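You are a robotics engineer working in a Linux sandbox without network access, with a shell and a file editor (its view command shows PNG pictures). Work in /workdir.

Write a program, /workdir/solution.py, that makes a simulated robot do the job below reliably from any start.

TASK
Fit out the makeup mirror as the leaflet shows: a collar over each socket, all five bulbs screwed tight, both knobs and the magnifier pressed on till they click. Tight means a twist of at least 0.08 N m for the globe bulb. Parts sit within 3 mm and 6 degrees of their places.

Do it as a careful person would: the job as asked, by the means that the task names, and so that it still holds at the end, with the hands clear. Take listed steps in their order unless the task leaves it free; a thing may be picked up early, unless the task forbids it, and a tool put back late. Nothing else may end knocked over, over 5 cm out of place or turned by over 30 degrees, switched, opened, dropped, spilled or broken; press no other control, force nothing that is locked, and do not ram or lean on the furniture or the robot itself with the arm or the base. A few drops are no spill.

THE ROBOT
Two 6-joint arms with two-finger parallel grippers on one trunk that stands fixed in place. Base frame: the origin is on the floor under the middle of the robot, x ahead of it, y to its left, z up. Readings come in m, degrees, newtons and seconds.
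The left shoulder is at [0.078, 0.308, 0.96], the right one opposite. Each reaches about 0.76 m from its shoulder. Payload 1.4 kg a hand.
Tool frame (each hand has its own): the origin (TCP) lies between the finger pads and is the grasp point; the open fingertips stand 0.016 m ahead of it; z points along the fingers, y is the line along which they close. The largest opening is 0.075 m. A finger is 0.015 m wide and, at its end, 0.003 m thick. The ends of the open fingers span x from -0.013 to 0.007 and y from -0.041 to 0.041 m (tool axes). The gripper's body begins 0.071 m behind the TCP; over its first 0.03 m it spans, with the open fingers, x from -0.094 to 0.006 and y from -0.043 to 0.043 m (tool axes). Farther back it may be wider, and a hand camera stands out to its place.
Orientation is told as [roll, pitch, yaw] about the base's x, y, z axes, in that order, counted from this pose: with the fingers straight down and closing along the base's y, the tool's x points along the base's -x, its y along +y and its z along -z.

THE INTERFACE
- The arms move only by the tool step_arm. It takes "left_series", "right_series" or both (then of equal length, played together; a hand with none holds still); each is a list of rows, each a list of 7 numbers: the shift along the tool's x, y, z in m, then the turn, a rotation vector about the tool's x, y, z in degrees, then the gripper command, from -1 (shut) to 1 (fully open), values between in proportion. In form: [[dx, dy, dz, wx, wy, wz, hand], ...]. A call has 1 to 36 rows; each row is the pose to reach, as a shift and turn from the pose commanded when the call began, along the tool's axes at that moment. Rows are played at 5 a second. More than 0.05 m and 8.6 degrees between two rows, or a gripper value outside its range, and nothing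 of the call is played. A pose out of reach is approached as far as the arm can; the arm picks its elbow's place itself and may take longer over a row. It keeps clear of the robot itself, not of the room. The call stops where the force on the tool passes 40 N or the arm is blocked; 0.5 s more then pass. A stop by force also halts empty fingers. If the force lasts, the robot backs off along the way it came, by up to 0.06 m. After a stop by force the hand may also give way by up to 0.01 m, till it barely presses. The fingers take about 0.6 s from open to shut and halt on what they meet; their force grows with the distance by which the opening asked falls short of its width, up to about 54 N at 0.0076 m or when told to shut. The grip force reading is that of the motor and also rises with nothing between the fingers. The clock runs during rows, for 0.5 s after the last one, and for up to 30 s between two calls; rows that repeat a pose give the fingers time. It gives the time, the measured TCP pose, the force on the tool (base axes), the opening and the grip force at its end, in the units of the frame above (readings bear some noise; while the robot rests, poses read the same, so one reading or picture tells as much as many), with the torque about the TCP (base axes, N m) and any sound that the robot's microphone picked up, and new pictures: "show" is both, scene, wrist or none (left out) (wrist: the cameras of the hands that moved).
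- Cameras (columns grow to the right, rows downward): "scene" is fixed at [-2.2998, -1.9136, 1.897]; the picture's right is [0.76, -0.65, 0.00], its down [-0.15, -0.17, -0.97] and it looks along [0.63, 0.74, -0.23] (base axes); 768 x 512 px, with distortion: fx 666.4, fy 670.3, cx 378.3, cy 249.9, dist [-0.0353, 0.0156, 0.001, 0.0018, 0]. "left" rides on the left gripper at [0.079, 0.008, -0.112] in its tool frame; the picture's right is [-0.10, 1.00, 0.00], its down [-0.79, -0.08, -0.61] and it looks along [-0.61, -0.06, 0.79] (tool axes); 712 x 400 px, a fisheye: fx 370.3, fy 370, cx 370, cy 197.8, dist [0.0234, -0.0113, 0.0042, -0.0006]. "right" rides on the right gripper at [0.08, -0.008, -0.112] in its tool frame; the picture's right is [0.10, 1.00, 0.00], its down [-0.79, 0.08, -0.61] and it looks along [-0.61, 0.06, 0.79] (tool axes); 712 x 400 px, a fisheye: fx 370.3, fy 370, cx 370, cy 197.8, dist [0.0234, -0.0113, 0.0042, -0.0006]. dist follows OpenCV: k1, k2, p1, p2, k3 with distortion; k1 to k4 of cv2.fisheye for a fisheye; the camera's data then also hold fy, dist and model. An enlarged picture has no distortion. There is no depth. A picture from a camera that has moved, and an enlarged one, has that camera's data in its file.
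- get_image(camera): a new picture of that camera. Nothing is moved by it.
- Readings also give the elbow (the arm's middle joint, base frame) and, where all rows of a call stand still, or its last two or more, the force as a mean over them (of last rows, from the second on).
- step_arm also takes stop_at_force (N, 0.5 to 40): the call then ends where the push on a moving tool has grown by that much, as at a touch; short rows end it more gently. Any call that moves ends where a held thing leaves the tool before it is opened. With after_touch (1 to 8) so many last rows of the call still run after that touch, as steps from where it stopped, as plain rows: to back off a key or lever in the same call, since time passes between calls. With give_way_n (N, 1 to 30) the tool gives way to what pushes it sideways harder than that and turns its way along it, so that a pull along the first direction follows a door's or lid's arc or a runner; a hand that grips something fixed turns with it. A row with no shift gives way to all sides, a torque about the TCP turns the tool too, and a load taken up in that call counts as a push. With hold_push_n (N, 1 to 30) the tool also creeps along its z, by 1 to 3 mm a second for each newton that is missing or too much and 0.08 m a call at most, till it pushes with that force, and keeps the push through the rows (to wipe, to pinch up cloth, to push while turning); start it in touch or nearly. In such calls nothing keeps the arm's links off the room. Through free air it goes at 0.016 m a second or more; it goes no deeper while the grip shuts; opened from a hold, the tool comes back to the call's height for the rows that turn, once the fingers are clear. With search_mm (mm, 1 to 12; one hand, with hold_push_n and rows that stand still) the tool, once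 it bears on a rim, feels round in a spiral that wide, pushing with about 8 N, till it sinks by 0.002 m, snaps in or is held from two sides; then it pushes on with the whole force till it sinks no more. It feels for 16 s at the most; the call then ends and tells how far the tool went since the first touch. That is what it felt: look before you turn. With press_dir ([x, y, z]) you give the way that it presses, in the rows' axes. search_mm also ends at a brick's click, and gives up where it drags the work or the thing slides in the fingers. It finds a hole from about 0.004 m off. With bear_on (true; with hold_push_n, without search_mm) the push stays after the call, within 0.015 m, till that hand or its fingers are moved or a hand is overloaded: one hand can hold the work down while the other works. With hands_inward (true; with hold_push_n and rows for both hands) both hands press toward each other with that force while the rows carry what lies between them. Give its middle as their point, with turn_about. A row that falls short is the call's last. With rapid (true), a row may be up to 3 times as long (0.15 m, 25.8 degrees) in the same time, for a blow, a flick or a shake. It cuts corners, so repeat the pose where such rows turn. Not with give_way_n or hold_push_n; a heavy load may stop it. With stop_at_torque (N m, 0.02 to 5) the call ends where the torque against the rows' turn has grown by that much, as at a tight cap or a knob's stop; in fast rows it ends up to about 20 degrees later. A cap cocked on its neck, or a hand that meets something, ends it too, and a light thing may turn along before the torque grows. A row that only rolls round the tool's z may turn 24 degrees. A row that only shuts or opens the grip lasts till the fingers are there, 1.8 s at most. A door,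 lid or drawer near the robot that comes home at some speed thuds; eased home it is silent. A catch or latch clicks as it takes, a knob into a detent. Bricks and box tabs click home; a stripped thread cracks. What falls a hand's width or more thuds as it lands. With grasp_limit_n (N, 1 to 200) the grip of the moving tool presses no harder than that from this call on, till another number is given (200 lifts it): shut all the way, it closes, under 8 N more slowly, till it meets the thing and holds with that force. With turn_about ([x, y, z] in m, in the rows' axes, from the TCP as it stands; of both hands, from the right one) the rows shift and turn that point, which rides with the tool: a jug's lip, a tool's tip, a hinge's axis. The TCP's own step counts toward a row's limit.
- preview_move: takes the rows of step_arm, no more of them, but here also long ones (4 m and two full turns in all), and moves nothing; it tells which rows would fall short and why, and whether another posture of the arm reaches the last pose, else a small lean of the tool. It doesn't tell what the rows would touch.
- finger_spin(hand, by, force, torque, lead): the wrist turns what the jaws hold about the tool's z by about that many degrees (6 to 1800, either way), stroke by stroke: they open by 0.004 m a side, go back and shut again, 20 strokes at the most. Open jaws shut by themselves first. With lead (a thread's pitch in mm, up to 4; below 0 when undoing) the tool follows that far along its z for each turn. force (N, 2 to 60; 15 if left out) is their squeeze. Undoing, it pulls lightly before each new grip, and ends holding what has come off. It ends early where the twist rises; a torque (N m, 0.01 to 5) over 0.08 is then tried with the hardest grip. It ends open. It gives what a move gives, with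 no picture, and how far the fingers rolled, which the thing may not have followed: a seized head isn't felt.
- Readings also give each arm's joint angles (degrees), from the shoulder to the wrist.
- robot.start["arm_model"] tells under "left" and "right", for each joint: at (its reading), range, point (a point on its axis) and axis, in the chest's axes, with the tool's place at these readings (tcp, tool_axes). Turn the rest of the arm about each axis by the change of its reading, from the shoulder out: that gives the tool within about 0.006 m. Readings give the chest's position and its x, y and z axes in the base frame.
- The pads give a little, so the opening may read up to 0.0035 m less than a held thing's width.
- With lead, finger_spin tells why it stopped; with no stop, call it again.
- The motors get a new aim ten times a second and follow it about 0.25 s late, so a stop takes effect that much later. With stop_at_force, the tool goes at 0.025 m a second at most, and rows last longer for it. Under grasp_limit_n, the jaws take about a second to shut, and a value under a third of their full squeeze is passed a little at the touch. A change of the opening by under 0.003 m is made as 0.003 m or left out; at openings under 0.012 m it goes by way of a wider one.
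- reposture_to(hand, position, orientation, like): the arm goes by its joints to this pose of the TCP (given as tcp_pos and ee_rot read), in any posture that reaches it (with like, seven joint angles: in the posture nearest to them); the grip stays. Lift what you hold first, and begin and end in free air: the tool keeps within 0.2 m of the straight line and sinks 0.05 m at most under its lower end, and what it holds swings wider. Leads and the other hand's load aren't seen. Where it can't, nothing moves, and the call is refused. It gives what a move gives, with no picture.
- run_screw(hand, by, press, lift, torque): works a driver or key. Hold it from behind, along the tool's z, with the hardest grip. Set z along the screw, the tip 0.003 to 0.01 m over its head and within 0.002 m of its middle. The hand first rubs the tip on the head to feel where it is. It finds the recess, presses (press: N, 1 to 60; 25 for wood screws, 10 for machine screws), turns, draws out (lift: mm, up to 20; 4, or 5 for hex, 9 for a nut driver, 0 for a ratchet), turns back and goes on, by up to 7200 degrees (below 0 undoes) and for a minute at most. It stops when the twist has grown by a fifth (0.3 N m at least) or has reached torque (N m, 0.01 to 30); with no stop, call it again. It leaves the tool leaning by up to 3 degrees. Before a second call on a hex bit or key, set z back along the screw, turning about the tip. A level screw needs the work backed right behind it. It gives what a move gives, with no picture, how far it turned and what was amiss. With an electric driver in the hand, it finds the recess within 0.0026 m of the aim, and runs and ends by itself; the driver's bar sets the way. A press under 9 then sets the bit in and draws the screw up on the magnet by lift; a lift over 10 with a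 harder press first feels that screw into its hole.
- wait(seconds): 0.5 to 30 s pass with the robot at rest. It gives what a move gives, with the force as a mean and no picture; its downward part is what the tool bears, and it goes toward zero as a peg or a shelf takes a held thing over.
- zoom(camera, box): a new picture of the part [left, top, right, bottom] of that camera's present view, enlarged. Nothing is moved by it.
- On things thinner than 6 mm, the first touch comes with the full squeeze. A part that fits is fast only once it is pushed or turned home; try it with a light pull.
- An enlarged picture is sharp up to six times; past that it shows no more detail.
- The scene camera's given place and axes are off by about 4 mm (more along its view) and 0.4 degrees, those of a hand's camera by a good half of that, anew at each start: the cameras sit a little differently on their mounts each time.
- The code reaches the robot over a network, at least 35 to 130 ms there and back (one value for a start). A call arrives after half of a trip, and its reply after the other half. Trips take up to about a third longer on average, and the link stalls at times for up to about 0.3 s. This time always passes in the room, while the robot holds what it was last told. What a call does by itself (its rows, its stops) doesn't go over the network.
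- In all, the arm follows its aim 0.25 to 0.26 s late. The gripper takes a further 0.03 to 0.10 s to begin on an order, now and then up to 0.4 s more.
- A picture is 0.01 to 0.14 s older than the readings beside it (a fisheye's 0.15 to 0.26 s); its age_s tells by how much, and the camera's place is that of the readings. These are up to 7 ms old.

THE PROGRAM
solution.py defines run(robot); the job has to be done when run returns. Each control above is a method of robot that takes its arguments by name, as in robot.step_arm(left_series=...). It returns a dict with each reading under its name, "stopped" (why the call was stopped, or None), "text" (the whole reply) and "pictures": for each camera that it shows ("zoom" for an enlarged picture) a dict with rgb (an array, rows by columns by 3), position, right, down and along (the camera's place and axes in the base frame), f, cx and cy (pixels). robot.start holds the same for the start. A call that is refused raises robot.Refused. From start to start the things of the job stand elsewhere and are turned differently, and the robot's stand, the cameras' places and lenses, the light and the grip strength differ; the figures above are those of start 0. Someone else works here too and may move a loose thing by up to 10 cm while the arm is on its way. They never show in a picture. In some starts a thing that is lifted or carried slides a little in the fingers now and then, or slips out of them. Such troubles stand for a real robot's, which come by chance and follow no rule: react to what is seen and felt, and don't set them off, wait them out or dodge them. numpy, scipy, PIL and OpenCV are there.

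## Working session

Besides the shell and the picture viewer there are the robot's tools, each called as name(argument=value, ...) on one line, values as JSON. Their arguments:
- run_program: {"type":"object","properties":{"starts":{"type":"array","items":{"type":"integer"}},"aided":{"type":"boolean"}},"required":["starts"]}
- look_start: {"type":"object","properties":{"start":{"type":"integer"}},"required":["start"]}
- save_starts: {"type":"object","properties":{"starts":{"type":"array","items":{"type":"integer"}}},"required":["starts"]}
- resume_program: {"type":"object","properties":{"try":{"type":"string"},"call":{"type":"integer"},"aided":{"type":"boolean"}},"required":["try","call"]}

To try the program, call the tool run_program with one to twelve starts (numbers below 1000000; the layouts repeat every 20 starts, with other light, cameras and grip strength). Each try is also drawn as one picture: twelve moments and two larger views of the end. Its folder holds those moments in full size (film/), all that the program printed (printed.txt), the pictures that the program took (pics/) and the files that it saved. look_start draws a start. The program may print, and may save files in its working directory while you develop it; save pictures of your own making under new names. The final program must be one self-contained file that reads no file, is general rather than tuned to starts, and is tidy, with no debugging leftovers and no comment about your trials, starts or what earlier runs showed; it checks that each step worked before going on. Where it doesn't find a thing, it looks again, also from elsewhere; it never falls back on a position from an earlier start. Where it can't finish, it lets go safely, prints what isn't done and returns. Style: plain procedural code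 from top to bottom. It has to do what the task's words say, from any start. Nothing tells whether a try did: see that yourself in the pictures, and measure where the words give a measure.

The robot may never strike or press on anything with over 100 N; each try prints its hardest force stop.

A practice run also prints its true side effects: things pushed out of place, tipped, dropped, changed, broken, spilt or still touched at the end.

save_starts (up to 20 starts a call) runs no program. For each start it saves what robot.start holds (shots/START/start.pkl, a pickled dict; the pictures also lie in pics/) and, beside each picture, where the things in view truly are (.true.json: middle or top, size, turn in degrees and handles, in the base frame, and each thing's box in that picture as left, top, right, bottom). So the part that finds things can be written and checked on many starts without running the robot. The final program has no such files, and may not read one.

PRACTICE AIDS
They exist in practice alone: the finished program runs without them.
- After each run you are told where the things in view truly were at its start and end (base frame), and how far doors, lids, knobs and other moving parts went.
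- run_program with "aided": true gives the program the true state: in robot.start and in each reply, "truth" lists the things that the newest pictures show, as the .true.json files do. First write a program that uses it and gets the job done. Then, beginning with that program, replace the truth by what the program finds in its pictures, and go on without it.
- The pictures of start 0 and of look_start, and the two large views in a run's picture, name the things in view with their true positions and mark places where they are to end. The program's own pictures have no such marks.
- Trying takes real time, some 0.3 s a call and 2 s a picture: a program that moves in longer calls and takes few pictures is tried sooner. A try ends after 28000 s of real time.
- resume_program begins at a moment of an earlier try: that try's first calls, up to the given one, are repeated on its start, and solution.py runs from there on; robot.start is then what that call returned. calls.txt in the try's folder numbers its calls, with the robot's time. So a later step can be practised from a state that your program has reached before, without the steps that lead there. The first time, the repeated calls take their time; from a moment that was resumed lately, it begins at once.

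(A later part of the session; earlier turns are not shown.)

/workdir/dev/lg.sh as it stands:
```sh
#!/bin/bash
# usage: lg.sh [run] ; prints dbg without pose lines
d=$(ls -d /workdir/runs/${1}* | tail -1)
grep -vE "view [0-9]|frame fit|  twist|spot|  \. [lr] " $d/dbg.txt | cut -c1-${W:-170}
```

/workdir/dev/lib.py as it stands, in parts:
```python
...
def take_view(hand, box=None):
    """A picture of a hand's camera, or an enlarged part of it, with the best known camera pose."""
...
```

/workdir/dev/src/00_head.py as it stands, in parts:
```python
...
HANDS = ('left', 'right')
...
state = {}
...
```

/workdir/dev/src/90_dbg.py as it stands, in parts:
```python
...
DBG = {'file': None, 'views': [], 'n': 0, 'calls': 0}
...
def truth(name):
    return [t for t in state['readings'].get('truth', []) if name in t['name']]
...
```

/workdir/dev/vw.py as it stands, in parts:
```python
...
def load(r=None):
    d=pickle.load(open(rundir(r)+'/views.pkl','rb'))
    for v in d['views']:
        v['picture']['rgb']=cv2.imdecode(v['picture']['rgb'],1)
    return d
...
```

```bash
cd /workdir; W=230 dev/lg.sh | tail -n +6 | head -90
```

```text
  70.3 miss [0.602 0.331 1.924] [-0.217 -0.277 -0.118]
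  72.5 at grip 73 80 [1.9 -0.1 2.1] [-0.2660 -0.3443 -0.1528]
  77.6 held collar 63 80 twist [0.5254 -0.6278 0.3345] [0.038 -0.048 0.201] sd [0.5805 0.2438 0.3157]
  77.6 held collar 60 80 twist [-0.2458 0.0953 0.3596] [0.0084 -0.0082 -0.6340] sd [0.210 0.092 0.110]
  77.6 pick True
  81.6 held collar 71 80 twist [-0.1950 -0.0571 -0.3104] [-0.3845 -0.2069 -0.1224] sd [0.3808 0.4159 0.2874]
  81.6 held collar 67 80 twist [-0.2904 0.5011 0.3017] [0.2291 0.2818 -0.3110] sd [0.129 0.132 0.090]
  84.7 miss [-0.7 -1.7 3.5] [-0.255 0.025 -0.167]
  87.9 miss [0.586 0.328 -1.039] [0.0659 -0.1488 0.3151]
 104.9 miss [1.858 -1.165 -1.450] [-0.0860 0.1843 -0.3856]
 107.8 miss [0.810 -0.716 1.136] [0.1060 -0.3925 -0.3228]
 110.3 at grip 55 58 [0.425 -0.149 1.248] [0.088 -0.255 -0.257]
 115.4 held bulb 61 73 twist [0.1328 0.4329 0.0489] [-0.0332 0.0876 -0.3076] sd [0.3777 0.1391 0.2174]
 115.4 held bulb 66 74 twist [-0.018 0.025 0.178] [-0.0660 -0.3319 0.2873] sd [0.126 0.043 0.072]
 115.4 pick True [([0.508, -0.26, 0.758], 0, -89.0)]
 117.8 held bulb 56 74 twist [0.0260 -0.4140 0.0207] [0.817 -1.093 0.535] sd [0.4043 0.2448 0.2317]
 117.8 held bulb 59 75 twist [0.284 0.103 -0.058] [-1.024 1.385 0.466] sd [0.124 0.069 0.082]
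 121.0 miss [0.270 0.001 0.127] [-0.1188 -0.0811 -0.3710]
 121.0   bulb 50 57 -0.42 0.22 z 43.16 tilt [0.115 0.040] T ([0.456, -0.107, 0.821], 0, -78.0) [([0.518, -0.009, 0.769], 0, -90.0)]
 123.4 foot [-59.4 -98.0 36.4] [-2.3 -0.5 9.1]
 123.4   bulb 48 57 0.54 0.14 z 36.46 tilt [0.5159 0.3538] T ([0.457, -0.107, 0.815], 0, -78.0) [([0.518, -0.009, 0.769], 0, -90.0)]
 126.8 stroke -40.0 T [-0.010 -0.080 0.060] F [-1.6 -2.1 3.4] g 21.0
 133.3   bulb 50 58 0.32 0.09 z 36.34 tilt [0.142 0.203] T ([0.457, -0.107, 0.814], 0, -118.0) [([0.518, -0.009, 0.769], 0, -90.0)]
 133.3   miss [1.8 -2.2 1.0]
 141.2 stroke -79.4 T [-0.030 0.060 0.070] F [-1.2 -0.2 2.5] g 16.7
 148.3   bulb 52 57 0.33 -0.07 z 35.67 tilt [0.2452 0.4447] T ([0.457, -0.107, 0.814], 0, 162.0) [([0.518, -0.009, 0.769], 0, -90.0)]
 148.3   miss [1.899 -0.328 0.257]
 157.5 stroke -79.2 T [-0.140 0.000 0.080] F [-1.7 -0.6 3.3] g 15.9
 164.0   bulb 48 57 0.41 0.23 z 34.91 tilt [0.1846 0.3610] T ([0.457, -0.107, 0.813], 0, 84.0) [([0.518, -0.009, 0.769], 0, -90.0)]
 164.0   miss [0.759 -0.052 1.628]
 174.3 stroke -80.4 T [0.130 -0.060 -0.040] F [0.0 0.0 3.0] g 16.4
 180.9   bulb 49 57 0.33 -0.03 z 34.43 tilt [0.1576 0.3700] T ([0.457, -0.107, 0.812], 0, 2.0) [([0.518, -0.009, 0.769], 0, -90.0)]
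 180.9   miss [1.031 -0.673 -0.244]
 191.4 stroke -79.7 T [0.010 0.050 0.000] F [1.8 0.1 3.5] g 16.2
 197.9   bulb 48 57 0.26 0.13 z 33.77 tilt [0.068 0.211] T ([0.457, -0.107, 0.812], 0, -77.0) [([0.518, -0.009, 0.769], 0, -90.0)]
 197.9   miss [0.797 -0.892 1.053]
 207.0 stroke -79.9 T [0.120 -0.010 0.030] F [-0.9 -0.7 3.3] g 16.1
 213.5   bulb 48 57 0.35 -0.16 z 33.30 tilt [0.1415 0.4447] T ([0.457, -0.107, 0.811], 0, -157.0) [([0.518, -0.009, 0.769], 0, -90.0)]
 213.5   miss [1.101 -0.226 0.868]
 222.0 stroke -79.9 T [-0.010 -0.040 -0.020] F [0.7 0.4 4.2] g 16.5
 229.1   bulb 48 57 0.61 -0.22 z 32.79 tilt [0.1490 0.3415] T ([0.457, -0.107, 0.811], 0, 123.0) [([0.518, -0.009, 0.769], 0, -90.0)]
 229.1   miss [0.283 1.148 0.226]
 238.1 stroke -79.6 T [0.110 -0.060 0.050] F [-2.2 -2.8 4.0] g 16.6
 245.1   bulb 50 57 0.45 -0.04 z 31.93 tilt [0.1047 0.4509] T ([0.457, -0.107, 0.81], 0, 43.0) [([0.518, -0.009, 0.769], 0, -90.0)]
 245.1   miss [1.119 0.556 0.451]
 254.4 stroke -79.6 T [0.070 -0.020 0.060] F [-2.7 -1.8 4.2] g 16.2
 260.9   bulb 53 57 0.33 -0.20 z 31.45 tilt [0.2307 0.5196] T ([0.457, -0.107, 0.809], 0, -36.0) [([0.518, -0.009, 0.769], 0, -90.0)]
 260.9   miss [1.568 -1.003 0.656]
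 269.2 stroke -79.8 T [0.070 -0.120 0.030] F [-2.2 -2.5 4.7] g 16.1
 275.9   bulb 52 57 0.49 -0.47 z 30.72 tilt [0.1853 0.5246] T ([0.457, -0.107, 0.809], 0, -116.0) [([0.518, -0.009, 0.769], 0, -90.0)]
 275.9   miss [2.1 0.5 0.3]
 286.2 stroke -79.6 T [0.150 -0.080 0.010] F [-2.7 -2.0 3.8] g 16.2
 292.8   bulb 49 57 0.61 0.10 z 29.98 tilt [0.1003 0.3606] T ([0.457, -0.107, 0.808], 0, 164.0) [([0.518, -0.009, 0.769], 0, -90.0)]
 292.8   miss [1.170 0.157 0.817]
 302.6 stroke -79.8 T [-0.100 -0.020 0.000] F [1.2 1.8 2.8] g 15.6
 309.1   bulb 52 57 0.47 -0.09 z 29.46 tilt [0.0888 0.5554] T ([0.457, -0.107, 0.807], 0, 84.0) [([0.518, -0.009, 0.769], 0, -90.0)]
 309.1   miss [0.1635 -0.2220 0.8610]
 320.0 stroke -80.1 T [0.180 -0.150 0.020] F [-3.5 -3.3 2.5] g 16.5
 326.5   bulb 48 57 0.37 -0.19 z 28.99 tilt [0.1418 0.5625] T ([0.457, -0.107, 0.807], 0, 4.0) [([0.518, -0.009, 0.769], 0, -90.0)]
 326.5   miss [0.873 -0.741 1.558]
 336.1 stroke -79.2 T [0.040 -0.040 0.120] F [-1.4 -2.0 3.9] g 16.8
 342.6   bulb 47 57 0.29 -0.27 z 28.42 tilt [0.2085 0.7648] T ([0.457, -0.107, 0.806], 0, -75.0) [([0.518, -0.009, 0.769], 0, -90.0)]
 342.6   miss [1.688 0.405 0.929]
 347.9    !! ['stopped in row 3 (right hand): the torque grew by the amount asked; the commanded pose is now the measured one']
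 347.9 stroke -3.8 T [0.120 0.190 -0.120] F [-2.5 -0.4 -1.4] g 16.9
 352.4   bulb 51 57 0.31 -0.22 z 28.37 tilt [0.2325 0.6054] T ([0.457, -0.107, 0.806], 0, -75.0) [([0.518, -0.009, 0.769], 0, -90.0)]
 352.4   miss [1.539 0.759 1.105]
 357.6    !! ['stopped in row 3 (right hand): the torque grew by the amount asked; the commanded pose is now the measured one']
 357.6 stroke -4.7 T [0.110 0.070 -0.130] F [-1.700 -0.600 -2.000] g 15.9
 362.1   bulb 51 58 0.39 -0.09 z 28.35 tilt [0.1692 0.5579] T ([0.457, -0.107, 0.806], 0, -76.0) [([0.518, -0.009, 0.769], 0, -90.0)]
 362.1   miss [0.8899 0.6767 0.9442]
 369.0    !! ['stopped in row 3 (right hand): the torque grew by the amount asked; the commanded pose is now the measured one']
 369.0 stroke -3.4 T [0.180 0.090 -0.120] F [-0.800 0.000 -1.400] g 17.0
 370.5   bulb 50 58 0.37 0.01 z 28.20 tilt [0.1351 0.5156] T ([0.457, -0.107, 0.806], 0, -76.0) [([0.518, -0.009, 0.769], 0, -90.0)]
```

```bash
cd /workdir
cat >> dev/src/90_dbg.py <<'E'
def restore(robot, run, n):
    import glob
    d = pickle.load(open(glob.glob(f'/workdir/runs/{run}*')[0] + '/views.pkl', 'rb'))
    v = [v for v in d['views'] if v['n'] == n][0]
    state.clear(); state.update(pickle.loads(v['state'])); state['robot'] = robot; state['wide view'] = {}
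    state['readings'].update(robot.start)
    DBG['n'] = 1000
    for hand in HANDS: take_view(hand)
def tr(name, near=None):
    l = [(t['centre'], t['tilt'], t['yaw']) for t in truth(name)]
    return l if near is None or not l else min(l, key=lambda t: np.linalg.norm(np.array(t[0]) - near))
E
head -5 runs/016_start1/calls.txt | cut -c1-200; tail -32 runs/016_start1/calls.txt | cut -c1-110; grep view runs/016_start1/dbg.txt | tail -10
```

```text
1 3.3 s step_arm
2 3.3 s get_image
3 3.4 s zoom
4 3.5 s get_image
5 6.5 s step_arm
189 326.7 s zoom
190 329.3 s step_arm
191 330.1 s step_arm
192 336.1 s step_arm
193 336.8 s step_arm
194 338.4 s step_arm
195 342.6 s step_arm
196 342.6 s get_image
197 342.8 s zoom
198 346.0 s step_arm
199 346.8 s step_arm
200 347.9 s step_arm
201 348.7 s step_arm
202 350.2 s step_arm
203 352.4 s step_arm
204 352.5 s get_image
205 352.6 s zoom
206 355.4 s step_arm
207 356.4 s step_arm
208 357.6 s step_arm
209 358.4 s step_arm
210 359.9 s step_arm
211 362.1 s step_arm
212 362.2 s get_image
213 362.3 s zoom
214 367.1 s step_arm
215 367.9 s step_arm
216 369.0 s step_arm
217 370.5 s step_arm
218 370.6 s get_image
219 370.7 s zoom
220 373.2 s step_arm
 326.5 view 65 right 
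 326.5 view 66 right zoom
 342.6 view 67 right 
 342.6 view 68 right zoom
 352.4 view 69 right 
 352.4 view 70 right zoom
 362.1 view 71 right 
 362.1 view 72 right zoom
 370.5 view 73 right 
 370.5 view 74 right zoom
```

```bash
cd /workdir; ls dev dev/src runs; wc -l dev/src/*.py
```

```text
dev:
ba.pkl
base.py
build.sh
cam.py
empty.py
f1.py
f2.py
f3.py
geo.py
kin.py
lg.sh
lib.py
m_drag.py
m_e1.py
m_e2.py
m_e3.py
m_fing.py
mont.py
src
t1.py
t10.py
t11.py
t12.py
t2.py
t3.py
t4.py
t5.py
t6.py
t7.py
t8.py
t9.py
vw.py

dev/src:
00_head.py
10_arm.py
20_see.py
30_frame.py
35_parts.py
50_handle.py
80_start.py
90_dbg.py

runs:
002_start1
003_start0
004_start0
005_start1
006_start1
007_start1
008_start0
008_start3
008_start4
009_start0
010_start0
011_start1
012_start1
013_start1
014_start1
015_start1
016_start1
  134 dev/src/00_head.py
  183 dev/src/10_arm.py
  151 dev/src/20_see.py
  135 dev/src/30_frame.py
  100 dev/src/35_parts.py
  165 dev/src/50_handle.py
   19 dev/src/80_start.py
   40 dev/src/90_dbg.py
  927 total
```

```bash
cd /workdir; cat dev/src/00_head.py dev/src/10_arm.py
```

```text
"""Fit out the makeup mirror in the leaflet's order: magnifier, knobs, collars, bulbs.

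The arms are soft and their readings are off, so every fine move is checked with a hand camera:
outlines of the known shapes are fitted to the picture, and a Kalman filter keeps the arms' pose
errors and the frame's place. The far sockets are out of reach, so the frame is drawn nearer for
the work and pushed back at the end. Lengths are in metres, in the base frame.
"""
import cv2
import numpy as np
from scipy.ndimage import map_coordinates
from scipy.spatial.transform import Rotation

MM = 0.001
DEG = np.pi / 180
UP = np.array([0.0, 0.0, 1.0])
HANDS = ('left', 'right')
SIDE = {'left': 1, 'right': -1}

# The robot.
JOINTS = [0, 1, 3, 4, 5, 6]
STIFFNESS = np.array([80.0, 80.0, 80.0, 10.0, 10.0, 10.0])
FRICTION_LAG = np.array([0.2, 0.65, 0.3, 0.35, 0.3, 0.35]) * DEG
FINGERS_DOWN = np.diag([-1.0, 1.0, -1.0])
FULL_OPENING = 0.075
FISHEYE_SHIFT = (-0.7, -0.55)  # pixels by which a whole picture is out of register with an enlarged one
FINGER_TIP = MM * np.array([(-18.8, 0, 0), (-4, 0, 16), (5.1, 0.6, 16.6), (5.1, 3.2, 16.6), (7, 4.9, 0)])

# The frame in its own axes: origin under its middle, x towards the single far socket.
MAT_TOP = 0.748
SLAB_HALF = np.array([0.145, 0.125])
SLAB_TOP = 0.026
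SLAB_BEVEL = 0.0065
SOCKET_TOP = 0.042
SOCKETS = {'near left': (-0.060, 0.098), 'far left': (0.050, 0.098), 'top': (0.117, 0.0),
           'far right': (0.050, -0.098), 'near right': (-0.060, -0.098)}
SHAFTS = {'left shaft': (-0.120, 0.040), 'right shaft': (-0.120, -0.040)}
SEATS = {**SOCKETS, **SHAFTS, 'ring': (-0.052, -0.030)}
RING_TOP = 0.0328

# Round shapes as (radius, height) corners of their convex profiles, from the foot up.
GLOBE_RADIUS = 0.021
GLOBE_HEIGHT = 0.039
PROFILES = {
    'socket': MM * np.array([(11, 0), (11, 15), (10, 16)]),
    'collar': MM * np.array([(18.6, 0), (19, 0.4), (19, 14), (18.1, 14.9)]),
    'magnifier': MM * np.array([(24.1, 0), (25, 0.9), (25, 15.9), (24.75, 16.5), (24.2, 16.7)]),
    'knob': MM * np.array([(12.2, 0), (12.2, 16.2), (11.55, 17.7), (10, 18.4)]),
    'bulb': np.array([(GLOBE_RADIUS * np.cos(a), GLOBE_HEIGHT + GLOBE_RADIUS * np.sin(a))
                      for a in np.linspace(-85, 85, 24) * DEG]),
    'neck': MM * np.array([(11, 14), (11, 22)]),
    'stem': MM * np.array([(6.4, 2.8), (6.9, 3.3), (6.9, 14)]),
}

# Mixes of red, green and blue in which a thing stands out from what lies round it.
DARK = np.array([-1.0, -1.0, -1.0]) / 3
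PALE = np.array([0.5, 0.0, 0.5])
BRASS = np.array([1.0, 0.0, -1.0])
PINK = np.array([1.0, -1.0, 0.0])
TINTS = {'socket': DARK, 'collar': BRASS, 'magnifier': PINK, 'knob': DARK, 'bulb': PALE}
INLAYS = {'collar': (0.0127, 0.0149, DARK), 'magnifier': (0.022, 0.0172, -PINK), 'knob': (0.00917, 0.0184, BRASS)}
COLOUR_SPOTS = {'collar': (0.0155, 0.015), 'magnifier': (0.012, 0.017), 'knob': (0.004, 0.018), 'bulb': (0.010, 0.045)}
BULB_STAND = 0.006

# How each part is handled: its hand, the fingers' lean, their squeeze, and a point of the tool that
# is put on the part's axis at some height above the foot.
HAND_FOR = {'magnifier': 'left', 'knob': 'right', 'collar': 'left', 'bulb': 'right'}
LEAN = {'magnifier': 25 * DEG, 'knob': 20 * DEG, 'collar': 30 * DEG, 'bulb': 30 * DEG}
SQUEEZE = {'magnifier': 40, 'knob': 40, 'collar': 25, 'bulb': 25}
TIP = MM * np.array([0.5, 0.0, 12.0])
GRIP = {'magnifier': (TIP, 0.0135), 'knob': (TIP, 0.011), 'collar': (TIP, 0.0095),
        'bulb': (MM * np.array([-3.0, 0.0, 3.0]), GLOBE_HEIGHT)}

state = {}


class GiveUp(Exception):
    """A step that could not be done."""


# ---------------------------------------------------------------- geometry

def turn(vector):
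    return cv2.Rodrigues(np.asarray(vector, float))[0]


def turn_vector(matrix):
    return Rotation.from_matrix(matrix).as_rotvec()


def unit(vector):
    return vector / np.linalg.norm(vector, axis=-1, keepdims=True)


def flat(vector):
    return np.array([vector[0], vector[1], 0.0])


def circle(radius, height, angles):
    return np.stack([radius * np.cos(angles), radius * np.sin(angles), np.full(len(angles), height)], 1)


def placed(pose, points):
    """Points given in the axes of a pose (position, rotation matrix)."""
    return np.asarray(points) @ pose[1].T + pose[0]


def compose(outer, inner):
    return placed(outer, inner[0]), outer[1] @ inner[1]


def inverse(pose):
    return -pose[1].T @ pose[0], pose[1].T


def shifted(pose, vector):
    return pose[0] + vector, pose[1]


def loose(shift, angle):
    """The covariance of a twist that is about so large."""
    return np.diag(np.r_[np.ones(3) * shift, np.ones(3) * angle] + 1e-6) ** 2


def twist_between(start, goal):
    return np.r_[goal[0] - start[0], turn_vector(goal[1] @ start[1].T)]


def twisted(pose, twist, pivot=None):
    """The pose turned by twist[3:] about the pivot, or about its own origin, and shifted by twist[:3]."""
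    pivot = pose[0] if pivot is None else pivot
    rotation = turn(twist[3:])
    return pivot + rotation @ (pose[0] - pivot) + twist[:3], rotation @ pose[1]


# ---------------------------------------------------------------- the arms

def arm_chain(start, hand):
    """The joints' points, axes and readings and the tool's pose in the posture of the arm's model."""
    model, chest = start['arm_model'][hand], np.array(start['chest position'])
    tool_axes = Rotation.from_matrix(np.array(model['tool_axes']).T).as_matrix()
    points, axes, angles, ranges = (np.array(model[key], float)[JOINTS] for key in ('point', 'axis', 'at', 'range'))
    return {'points': chest + points, 'axes': unit(axes), 'angles': angles * DEG, 'ranges': ranges * DEG,
            'tool': (chest + model['tcp'], tool_axes)}


def forward(hand, angles):
    """The tool's pose as it would be read at these joint angles, and its Jacobian."""
    chain = state['chain'][hand]
    pose = (np.zeros(3), np.eye(3))
    points, axes = [], []
    for point, axis, angle in zip(chain['points'], chain['axes'], angles - chain['angles']):
        points.append(placed(pose, point))
        axes.append(pose[1] @ axis)
        rotation = turn(axis * angle)
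        pose = compose(pose, (point - rotation @ point, rotation))
    tool = compose(pose, chain['tool'])
    return tool, np.vstack([np.cross(axes, tool[0] - np.array(points)).T, np.array(axes).T])


def arm_base(hand):
    return flat(state['chain'][hand]['points'][0])


def bearing(hand, position):
    away = flat(position) - arm_base(hand)
    return np.arctan2(away[1], away[0])


def solve_arm(hand, pose):
    """Joint angles for a pose as read, and whether the arm takes it with room to spare."""
    angles = np.array([-SIDE[hand] * bearing(hand, pose[0]), 45 * DEG, 70 * DEG, 45 * DEG, 90 * DEG, 0.0])
    for _ in range(25):
        reached, jacobian = forward(hand, angles)
        miss = twist_between(reached, pose)
        if np.abs(miss).max() < 1e-5:
            break
        step = np.linalg.solve(jacobian.T @ jacobian + 1e-5 * np.eye(6), jacobian.T @ miss)
        angles = angles + step * min(1.0, 0.4 / np.abs(step).max())
        angles[2] = max(angles[2], 16 * DEG)
    low, high = state['chain'][hand]['ranges'].T
    inside = (angles > low + 3 * DEG).all() and (angles < high - 3 * DEG).all()
    return angles, bool(inside and angles[2] > 30 * DEG and np.abs(miss).max() < 1e-3)


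def reading(hand, name):
    return np.array(state['readings'][f'{hand}_{name}'], float)


def read_pose(hand):
    rotation = Rotation.from_euler('xyz', reading(hand, 'ee_rot'), degrees=True).as_matrix()
    return reading(hand, 'tcp_pos'), rotation @ FINGERS_DOWN


def error_model(hand, pose):
    """How the filter's state moves the true tool away from a pose as read (a twist about the TCP).

    Each arm has 15 entries: joint offsets, a shift and a turn at the tool, and a shift of its base.
    """
    jacobian = forward(hand, solve_arm(hand, pose)[0])[1]
    matrix = np.zeros((6, 33))
    first = 15 * HANDS.index(hand)
    matrix[:, first:first + 15] = np.hstack([jacobian, np.kron(np.eye(2), pose[1]), np.eye(6, 3)])
    return matrix


def as_true(hand, pose):
    return twisted(pose, error_model(hand, pose) @ state['mean'], pose[0])


def as_read(hand, pose):
    guess = pose
    for _ in range(2):
        error = error_model(hand, guess) @ state['mean']
        guess = twisted(pose, -error, pose[0])
    return guess


def tool_pose(hand):
    """Where the tool truly is: the readings, corrected by the filter and by the latest picture."""
    pose = as_true(hand, read_pose(hand))
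    return twisted(pose, state['seen offset'][hand], pose[0])


def leaning(hand, position, lean, swing=0.0):
    """A tool pose whose fingers lean away from the arm's base, swung about the vertical."""
    return np.array(position, float), turn(UP * (bearing(hand, position) + swing)) @ turn([0, -lean, 0]) @ FINGERS_DOWN


def reachable(hand, pose):
    return solve_arm(hand, as_read(hand, pose))[1]


def loaded(hand, pose, force, point=None):
    """The command under which the springy arm, held at this pose, bears on a point with a force."""
    angles = solve_arm(hand, pose)[0]
    unloaded, jacobian = forward(hand, angles)
    lever = np.zeros(3) if point is None else point - pose[0]
    bent = forward(hand, angles + jacobian.T @ np.r_[force, np.cross(lever, force)] / STIFFNESS)[0]
    return pose[0] + bent[0] - unloaded[0], bent[1] @ unloaded[1].T @ pose[1]


def call(control, **arguments):
    reply = getattr(state['robot'], control)(**arguments)
    state['readings'].update(reply)
    return reply


def led(hand, start, goal):
    """The two ends of a straight move, with each joint commanded ahead by what its friction holds back."""
    ends = [solve_arm(hand, pose)[0] for pose in (start, goal)]
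    lead = state['lead'][hand] = np.clip(state['lead'][hand] + 2 * (ends[1] - ends[0]), -FRICTION_LAG, FRICTION_LAG)
    return [twisted(pose, forward(hand, angles)[1] @ lead) for pose, angles in zip((start, goal), ends)]


def play(paths, pace=0.03, rest=1, turn_pace=6 * DEG, **options):
    """Command each hand along its list of poses, at most `pace` a row, then let the arms settle."""
    rows = {hand: [] for hand in paths}
    for goals in zip(*paths.values()):
        legs = {hand: led(hand, state['command'][hand], goal) for hand, goal in zip(paths, goals)}
        steps = {hand: twist_between(*leg) for hand, leg in legs.items()}
        count = 1 + int(max(max(np.linalg.norm(s[:3]) / pace, np.linalg.norm(s[3:]) / turn_pace) for s in steps.values()))
        for hand, goal in zip(paths, goals):
            rows[hand] += [twisted(legs[hand][0], steps[hand] * (i + 1) / count) for i in range(count)]
            state['command'][hand] = goal
    for hand in paths:
        rows[hand] += rows[hand][-1:] * rest
    texts = []
    for first in range(0, len(rows[hand]), 36):
        series = {}
        for hand in paths:
            part = [compose(inverse(state['sent'][hand]), pose) for pose in rows[hand][first:first + 36]]
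            series[hand + '_series'] = [[*p.tolist(), *(turn_vector(r) / DEG).tolist(), state['jaws'][hand]] for p, r in part]
            state['sent'][hand] = rows[hand][first:first + 36][-1]
        reply = call('step_arm', **series, **options)
        texts.append(reply['text'])
        trace(reply, paths)  #dbg
        if reply['stopped'] or 'out of reach' in reply['text']:
            for hand in paths:
                state['command'][hand] = state['sent'][hand] = read_pose(hand)
                state['lead'][hand] = np.zeros(6)
            break
    return '\n'.join(texts)


def set_jaws(openings, squeeze=200):
    """Open each hand's jaws to a width; a width of zero shuts them with the given squeeze."""
    for hand, opening in openings.items():
        state['jaws'][hand] = float(min(1.0, 2 * opening / FULL_OPENING - 1))
    return play({hand: [state['command'][hand]] for hand in openings}, rest=3, grasp_limit_n=squeeze)


def drawn_in(hand, command):
    """A commanded pose, drawn towards the arm's base if it lies beyond reach."""
    inward = unit(arm_base(hand) - flat(command[0]))
    for _ in range(25):
        if solve_arm(hand, command)[1]:
            break
        command = shifted(command, 0.004 * inward)
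    return command


def travel(hand, goal, height):
    """Go to a true pose: up to the given height, across and down."""
    start, end = state['command'][hand], as_read(hand, goal)
    lift = height + end[0][2] - goal[0][2]
    path = []
    if np.linalg.norm(flat(end[0] - start[0])) > 0.02:
        path = [drawn_in(hand, shifted(pose, UP * (lift - pose[0][2]))) for pose in (start, end) if pose[0][2] < lift - 0.003]
    state['seen offset'][hand] = np.zeros(6)
    return play({hand: path + [end]})


def park(hand):
    position = arm_base(hand) + [0.27, 0.06 * SIDE[hand], MAT_TOP + 0.2]
    travel(hand, leaning(hand, position, 15 * DEG), MAT_TOP + 0.14)
```

```bash
cd /workdir; cat dev/src/20_see.py dev/src/30_frame.py
```

```text
# ---------------------------------------------------------------- pictures

def project(view, points):
    """Pixel places of points in the base frame."""
    picture, (position, axes) = view['picture'], view['camera']
    x, y, z = np.moveaxis((np.asarray(points) - position) @ axes, -1, 0)
    if picture.get('model') == 'fisheye':
        radius = np.hypot(x, y) + 1e-12
        angle = np.arctan2(radius, z)
        scale = angle * np.polyval([*picture['dist'][::-1], 1.0], np.minimum(angle, 1.4) ** 2) / radius
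    else:
        scale = 1 / np.maximum(z, 1e-3)
    return np.stack([picture['cx'] + picture['f'] * scale * x,
                     picture['cy'] + picture.get('fy', picture['f']) * scale * y], -1)


def sample(image, pixels, order=1, outside=0.0):
    return map_coordinates(image, [pixels[..., 1], pixels[..., 0]], order=order, cval=outside)


def paint_hull(mask, view, points):
    hull = cv2.convexHull(np.clip(project(view, points), -4000, 4000).round().astype(np.int32))
    cv2.fillConvexPoly(mask, hull, 1)


def gripper_mask(view):
    """The pixels that the fingers and the gripper's body may cover."""
    mask = np.zeros(view['image'].shape[:2], np.uint8)
    half = float(reading(view['hand'], 'width')) / 2
    finger = MM * np.array([(-8, -3, 19), (9, -3, 19), (-8, 6, 19), (9, 6, 19), (9, -3, -75), (-94, -3, -71),
                            (-94, 6, -71), (9, 25, -75), (-50, 25, -71), (12, 13, -20)])
    body = MM * np.array([(x, y, z) for x in (-94, 9) for y in (-55, 55) for z in (-85, -64)])
    for corners in (finger + [0, half, 0], (finger + [0, half, 0]) * [1, -1, 1], body):
        edges = corners[:, None, None] + np.linspace(0, 1, 5)[:, None] * (corners[None] - corners[:, None])[:, :, None]
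        paint_hull(mask, view, placed(view['tool'], edges.reshape(-1, 3)))
    return mask


def take_view(hand, box=None):
    """A picture of a hand's camera, or an enlarged part of it, with the best known camera pose."""
    if box is None:
        picture = call('get_image', camera=hand)['pictures'][hand]
        picture = dict(picture, cx=picture['cx'] + FISHEYE_SHIFT[0], cy=picture['cy'] + FISHEYE_SHIFT[1])
    else:
        picture = call('zoom', camera=hand, box=box)['pictures']['zoom']
    axes = Rotation.from_matrix(np.array([picture['right'], picture['down'], picture['along']]).T).as_matrix()
    mount = shifted(compose(inverse(read_pose(hand)), (np.array(picture['position']), axes)), -state['mount error'][hand])
    tool = tool_pose(hand)
    image = cv2.GaussianBlur(picture['rgb'].astype(np.float32), (0, 0), 0.7 if box is None else 1.2)
    view = {'hand': hand, 'picture': picture, 'image': image * state['balance'][hand], 'mount': mount,
            'tool': tool, 'camera': compose(tool, mount), 'scale': picture['f'] / 370}
    view['gripper'] = gripper_mask(view)
    if box is None:
        state['wide view'][hand] = view
    keep_view(view)  #dbg
    return view


def take_close_view(hand, point, radius):
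    """An enlarged picture of a ball of this radius round a point."""
    wide = state['wide view'][hand]
    wide = dict(wide, camera=compose(tool_pose(hand), wide['mount']))
    half = min(wide['picture']['f'] * radius / np.linalg.norm(point - wide['camera'][0]), 190)
    middle = np.clip(project(wide, point), half, np.array(wide['image'].shape[1::-1]) - half)
    return take_view(hand, [int(v) for v in (*(middle - half), *(middle + half))])


# ---------------------------------------------------------------- fitting shapes to a picture

def solid(profile, grown=0.0):
    angles = np.linspace(0, 2 * np.pi, 64, endpoint=False)
    middle = profile[:, 1].mean()
    return np.vstack([circle(r + grown, z + grown * np.sign(z - middle), angles) for r, z in profile])


def silhouette(eye, profile, count):
    """Points on the outline of a round solid as seen from the eye, and the outline's directions."""
    points = solid(profile)
    along = unit(points.mean(0) - eye)
    right = unit(np.cross(along, [0.01, 0.02, 1.0]))
    rays = points - eye
    plane = np.stack([rays @ right, rays @ np.cross(along, right)], 1) / (rays @ along)[:, None]
    order = cv2.convexHull((plane * 1e4).astype(np.float32), returnPoints=False)[:, 0]
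    order = np.append(order, order[0])
    length = np.r_[0, np.cumsum(np.linalg.norm(np.diff(plane[order], axis=0), axis=1))]
    at = (np.arange(count) + 0.5) / count * length[-1]
    outline = np.stack([np.interp(at, length, points[order, k]) for k in range(3)], 1)
    return outline, unit(np.diff(points[order], axis=0))[np.searchsorted(length, at) - 1]


def edge(points, directions, tint, spread=1.0, hidden=None):
    """A piece of outline. Its tint falls off towards the left of its direction; None stands for any change."""
    return {'points': points, 'directions': directions, 'tint': tint, 'spread': spread, 'hidden': hidden}


def rim(radius, height, angles, tint, **options):
    """An arc that is seen from above, with the tint inside it."""
    return edge(circle(radius, height, angles), -circle(1.0, 0.0, angles + np.pi / 2), tint, **options)


def find_edge(view, pose, piece, reach):
    """Search across a piece of outline: its points in view, their normals and the edges' pixels."""
    points = placed(pose, piece['points'])
    pixels = project(view, points)
    along = unit(project(view, points + 1e-4 * piece['directions'] @ pose[1].T) - pixels)
    normals = np.stack([along[:, 1], -along[:, 0]], 1)
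    offsets = np.arange(-reach - 2, reach + 2.1, 0.5)
    lines = pixels[:, None] + offsets[:, None] * normals[:, None]
    hidden = np.zeros(view['image'].shape[:2], np.uint8) if piece['hidden'] is None else piece['hidden']
    shown = ~sample(hidden, lines, order=0, outside=1).any(1)
    colours = np.stack([sample(view['image'][..., k], lines) for k in range(3)], 2)
    change = colours[:, :-4] - colours[:, 4:]
    fall = np.sqrt((change ** 2).mean(2)) if piece['tint'] is None else change @ piece['tint']
    best = np.clip((fall * (1 - 0.3 * (offsets[2:-2] / reach) ** 2)).argmax(1), 1, fall.shape[1] - 2)
    before, peak, after = (fall[np.arange(len(best)), best + k] for k in (-1, 0, 1))
    offset = offsets[best + 2] + 0.25 * np.clip((before - after) / np.minimum(before - 2 * peak + after, -1e-6), -2, 2)
    found = (peak > 5) & (np.abs(offset) < reach - 0.4)
    if piece['tint'] is DARK:
        offset = offset + 0.35
    return {'points': piece['points'][shown], 'normals': normals[shown], 'found': found[shown],
            'pixels': (pixels + offset[:, None] * normals)[shown], 'spread': np.full(shown.sum(), piece['spread'])}


def fit(view, outline, pose, covariance, pivot, reaches):
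    """Move a model, within a prior on its twist about the pivot, till its outline meets the edges.

    Returns the pose, its twist and covariance, and the numbers of edge points matched and in view.
    """
    prior = np.linalg.inv(covariance)
    twist, moved = np.zeros(6), pose
    for reach in reaches:
        pieces = [find_edge(view, moved, piece, reach) for piece in outline(view, moved)]
        seen = {key: np.concatenate([piece[key] for piece in pieces]) for key in pieces[0]}
        for _ in range(4):
            points = placed(moved, seen['points'])
            pixels = project(view, points)
            miss = ((seen['pixels'] - pixels) * seen['normals']).sum(1)
            slope = np.stack([((project(view, points + 1e-5 * axis) - pixels) * seen['normals']).sum(1) / 1e-5
                              for axis in np.eye(3)], 1)
            jacobian = np.hstack([slope, np.cross(points - pivot - twist[:3], slope)])
            spread = seen['spread'] * max(1.0, reach / 3)
            weight = seen['found'] / spread ** 2 / (1 + (miss / (0.6 * spread)) ** 2)
            information = prior + jacobian.T @ (jacobian * weight[:, None])
            twist = twist + np.linalg.solve(information, jacobian.T @ (weight * miss) - prior @ twist)
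            moved = twisted(pose, twist, pivot)
    matched = seen['found'] & (np.abs(miss) < seen['spread'] * np.sqrt(view['scale']))
    keep_fit(view, pixels, matched, miss)  #dbg
    return {'pose': moved, 'twist': twist, 'covariance': np.linalg.inv(information),
            'matched': int(matched.sum()), 'shown': len(matched)}


# ---------------------------------------------------------------- finding the frame

def frame_pose():
    x, y, yaw = state['mean'][30:]
    return np.array([x, y, MAT_TOP]), turn(UP * yaw)


def seat_point(seat, height, frame=None):
    return placed(frame or frame_pose(), [*SEATS[seat], height])


def frame_solids():
    """What stands on the frame: kind and foot point in the frame's axes."""
    solids = [('socket', [*SEATS[seat], SLAB_TOP]) for seat in SOCKETS if ('collar', seat) not in state['done']]
    solids += [(kind, [*SEATS[seat], SEATED[kind]]) for kind, seat in state['done']]
    return [(kind, np.array(foot)) for kind, foot in solids]


def held_mask(view):
    mask = view['gripper'].copy()
    held = state['held'][view['hand']]
    if held:
        profile = np.vstack([PROFILES[held['kind']], [0.008, 0.0]])
        paint_hull(mask, view, placed(compose(view['tool'], held['pose']), solid(profile, 0.003)))
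    return mask


def frame_outline(view, pose):
    """The frame's edges as this view shows them, each with a mask of what hides it."""
    eye = placed(inverse(pose), view['camera'][0])
    hidden = held_mask(view)
    pieces = []
    around = np.linspace(0, 2 * np.pi, 24, endpoint=False)
    for kind, foot in sorted(frame_solids(), key=lambda item: np.linalg.norm(item[1] + UP * PROFILES[item[0]][-1, 1] - eye)):
        if kind != 'bulb':
            points, directions = silhouette(eye - foot, PROFILES[kind], 36)
            pieces.append(edge(points + foot, directions, TINTS[kind], 1.0 if kind == 'socket' else 2.5, hidden))
        if kind == 'collar':
            top = rim(0.011, SOCKET_TOP - MM, around, -BRASS, spread=1.5, hidden=hidden)
            pieces.append(dict(top, points=top['points'] + flat(foot)))
        hidden = hidden.copy()
        paint_hull(hidden, view, placed(pose, solid(PROFILES[kind], MM) + foot))
    if ('magnifier', 'ring') not in state['done']:
        centre = flat(SEATS['ring'])
        facing = np.arctan2(*(eye - centre)[1::-1])
        for piece in (rim(0.0287, RING_TOP, facing + np.pi + np.linspace(-1.2, 1.2, 20), DARK, hidden=hidden),
                      rim(0.0262, RING_TOP, facing + np.linspace(-0.9, 0.9, 16), -DARK, hidden=hidden)):
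            pieces.append(dict(piece, points=piece['points'] + centre))
    for axis, sign in ((0, 1), (0, -1), (1, 1), (1, -1)):
        outward = sign * np.eye(3)[axis]
        along = np.cross(outward, UP)
        near = eye @ outward > SLAB_HALF[axis]
        core = outward * (SLAB_HALF[axis] - SLAB_BEVEL) + UP * (SLAB_BEVEL if near else SLAB_TOP - SLAB_BEVEL)
        line = core + SLAB_BEVEL * unit(np.cross(eye - core, along))
        points = line + np.linspace(-1, 1, 30)[:, None] * (SLAB_HALF[1 - axis] - 0.015) * along
        pieces.append(edge(points, np.tile(along, (30, 1)), PALE, 4.0 if near else 1.5, hidden))
    return pieces


def guess_frame(view, covariance):
    """A coarse search for the frame: its white top against what lies beside it and stands on it."""
    pairs = []
    for axis, sign in ((0, 1), (0, -1), (1, 1), (1, -1)):
        outward = sign * np.eye(3)[axis]
        near = placed(inverse(frame_pose()), view['camera'][0]) @ outward > SLAB_HALF[axis]
        for share in np.linspace(-0.9, 0.9, 8):
            border = outward * SLAB_HALF[axis] + np.cross(outward, UP) * share * SLAB_HALF[1 - axis]
            pairs.append((border - 0.008 * outward + UP * SLAB_TOP, border + 0.008 * outward + UP * SLAB_TOP * (not near)))
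    for kind, foot in frame_solids():
        radius = PROFILES[kind][:, 0].max()
        if kind in ('socket', 'collar', 'knob'):
            pairs += [(foot + way * (radius + 0.007), foot + way * radius / 2 + UP * 0.008)
                      for way in circle(1.0, 0.0, np.linspace(0, 2 * np.pi, 8, endpoint=False))]
    points = placed(frame_pose(), pairs) - view['tool'][0]
    whiteness = cv2.GaussianBlur(np.log(view['image'].min(2) + 10), (0, 0), 1.5)
    hidden = held_mask(view)
    random = np.random.default_rng(0)
    best = np.zeros((1, 6))
    for count, shrink in ((12000, 1.0), (3000, 0.25), (2000, 0.1), (2000, 0.04)):
        twists = best[random.integers(len(best), size=count)] + shrink * random.multivariate_normal(np.zeros(6), covariance, count)
        turned = np.einsum('nij,pkj->npki', Rotation.from_rotvec(twists[:, 3:]).as_matrix(), points, optimize=True)
        pixels = project(view, turned + twists[:, None, None, :3] + view['tool'][0])
        values = sample(whiteness, pixels, order=0)
        contrast = np.clip(values[..., 0] - values[..., 1], -0.1, 0.5)
        score = np.where(sample(hidden, pixels, order=0, outside=1).any(2), 0.2, contrast).sum(1)
        score -= 0.1 * np.einsum('ni,ij,nj->n', twists, np.linalg.inv(covariance), twists)
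        best = twists[np.argsort(-score)[:15]]
    return best[0]


def loosen_frame(shift, angle):
    """Allow for the frame having moved by about so much."""
    state['covariance'][30:, 30:] += np.diag([shift, shift, angle]) ** 2


def match_frame(view):
    """Fit the frame to a view, and correct the filter and the view's camera pose by it."""
    hand, pivot, frame = view['hand'], view['tool'][0], frame_pose()
    model = -error_model(hand, read_pose(hand))
    model[:, 30:] = np.array([[1, 0, 0, 0, 0, 0], [0, 1, 0, 0, 0, 0], [*np.cross(UP, pivot - frame[0]), 0, 0, 1]]).T
    play_noise = loose(1.2 * MM, 0.2 * DEG)
    for shift, angle in ((2 * MM, 0.7 * DEG), (0.015, 5 * DEG), (0.06, 12 * DEG)):
        slack = model[:, 30:] @ np.diag([shift, shift, angle]) ** 2 @ model[:, 30:].T
        covariance = model @ state['covariance'] @ model.T + play_noise + slack
        start = guess_frame(view, covariance) if np.trace(covariance[:3, :3]) > (6 * MM) ** 2 else np.zeros(6)
        result = fit(view, frame_outline, twisted(frame, start, pivot), covariance, pivot, (10, 6, 4, 3, 2))
        note('frame fit', hand, shift, result['matched'], result['shown'])  #dbg
        if result['matched'] > max(60, 0.55 * result['shown']):
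            break
    else:
        return False
    found = result['pose']
    twist = np.r_[placed(found, placed(inverse(frame), pivot)) - pivot, turn_vector(found[1] @ frame[1].T)]
    twist -= state['seen offset'][hand]
    noise = result['covariance'] + play_noise
    if twist @ np.linalg.solve(model @ state['covariance'] @ model.T + noise, twist) > 30:
        loosen_frame(0.05, 10 * DEG)
    gain = state['covariance'] @ model.T @ np.linalg.inv(model @ state['covariance'] @ model.T + noise)
    state['mean'] = state['mean'] + gain @ twist
    state['covariance'] = state['covariance'] - gain @ model @ state['covariance']
    view['tool'] = compose(compose(frame_pose(), inverse(found)), view['tool'])
    view['camera'] = compose(view['tool'], view['mount'])
    expected = as_true(hand, read_pose(hand))
    state['seen offset'][hand] = np.r_[view['tool'][0] - expected[0], turn_vector(view['tool'][1] @ expected[1].T)]
    note('  twist', twist[:3] / MM, twist[3:] / DEG, 'offset', state['seen offset'][hand][:3] / MM, 'frame', state['mean'][30:32], state['mean'][32] / DEG)  #dbg
    return True


def look(hand):
    """A picture of the hand's camera; where it shows the frame, the tool's true pose is taken from it."""
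    view = take_view(hand)
    view['located'] = match_frame(view)
    return view
```

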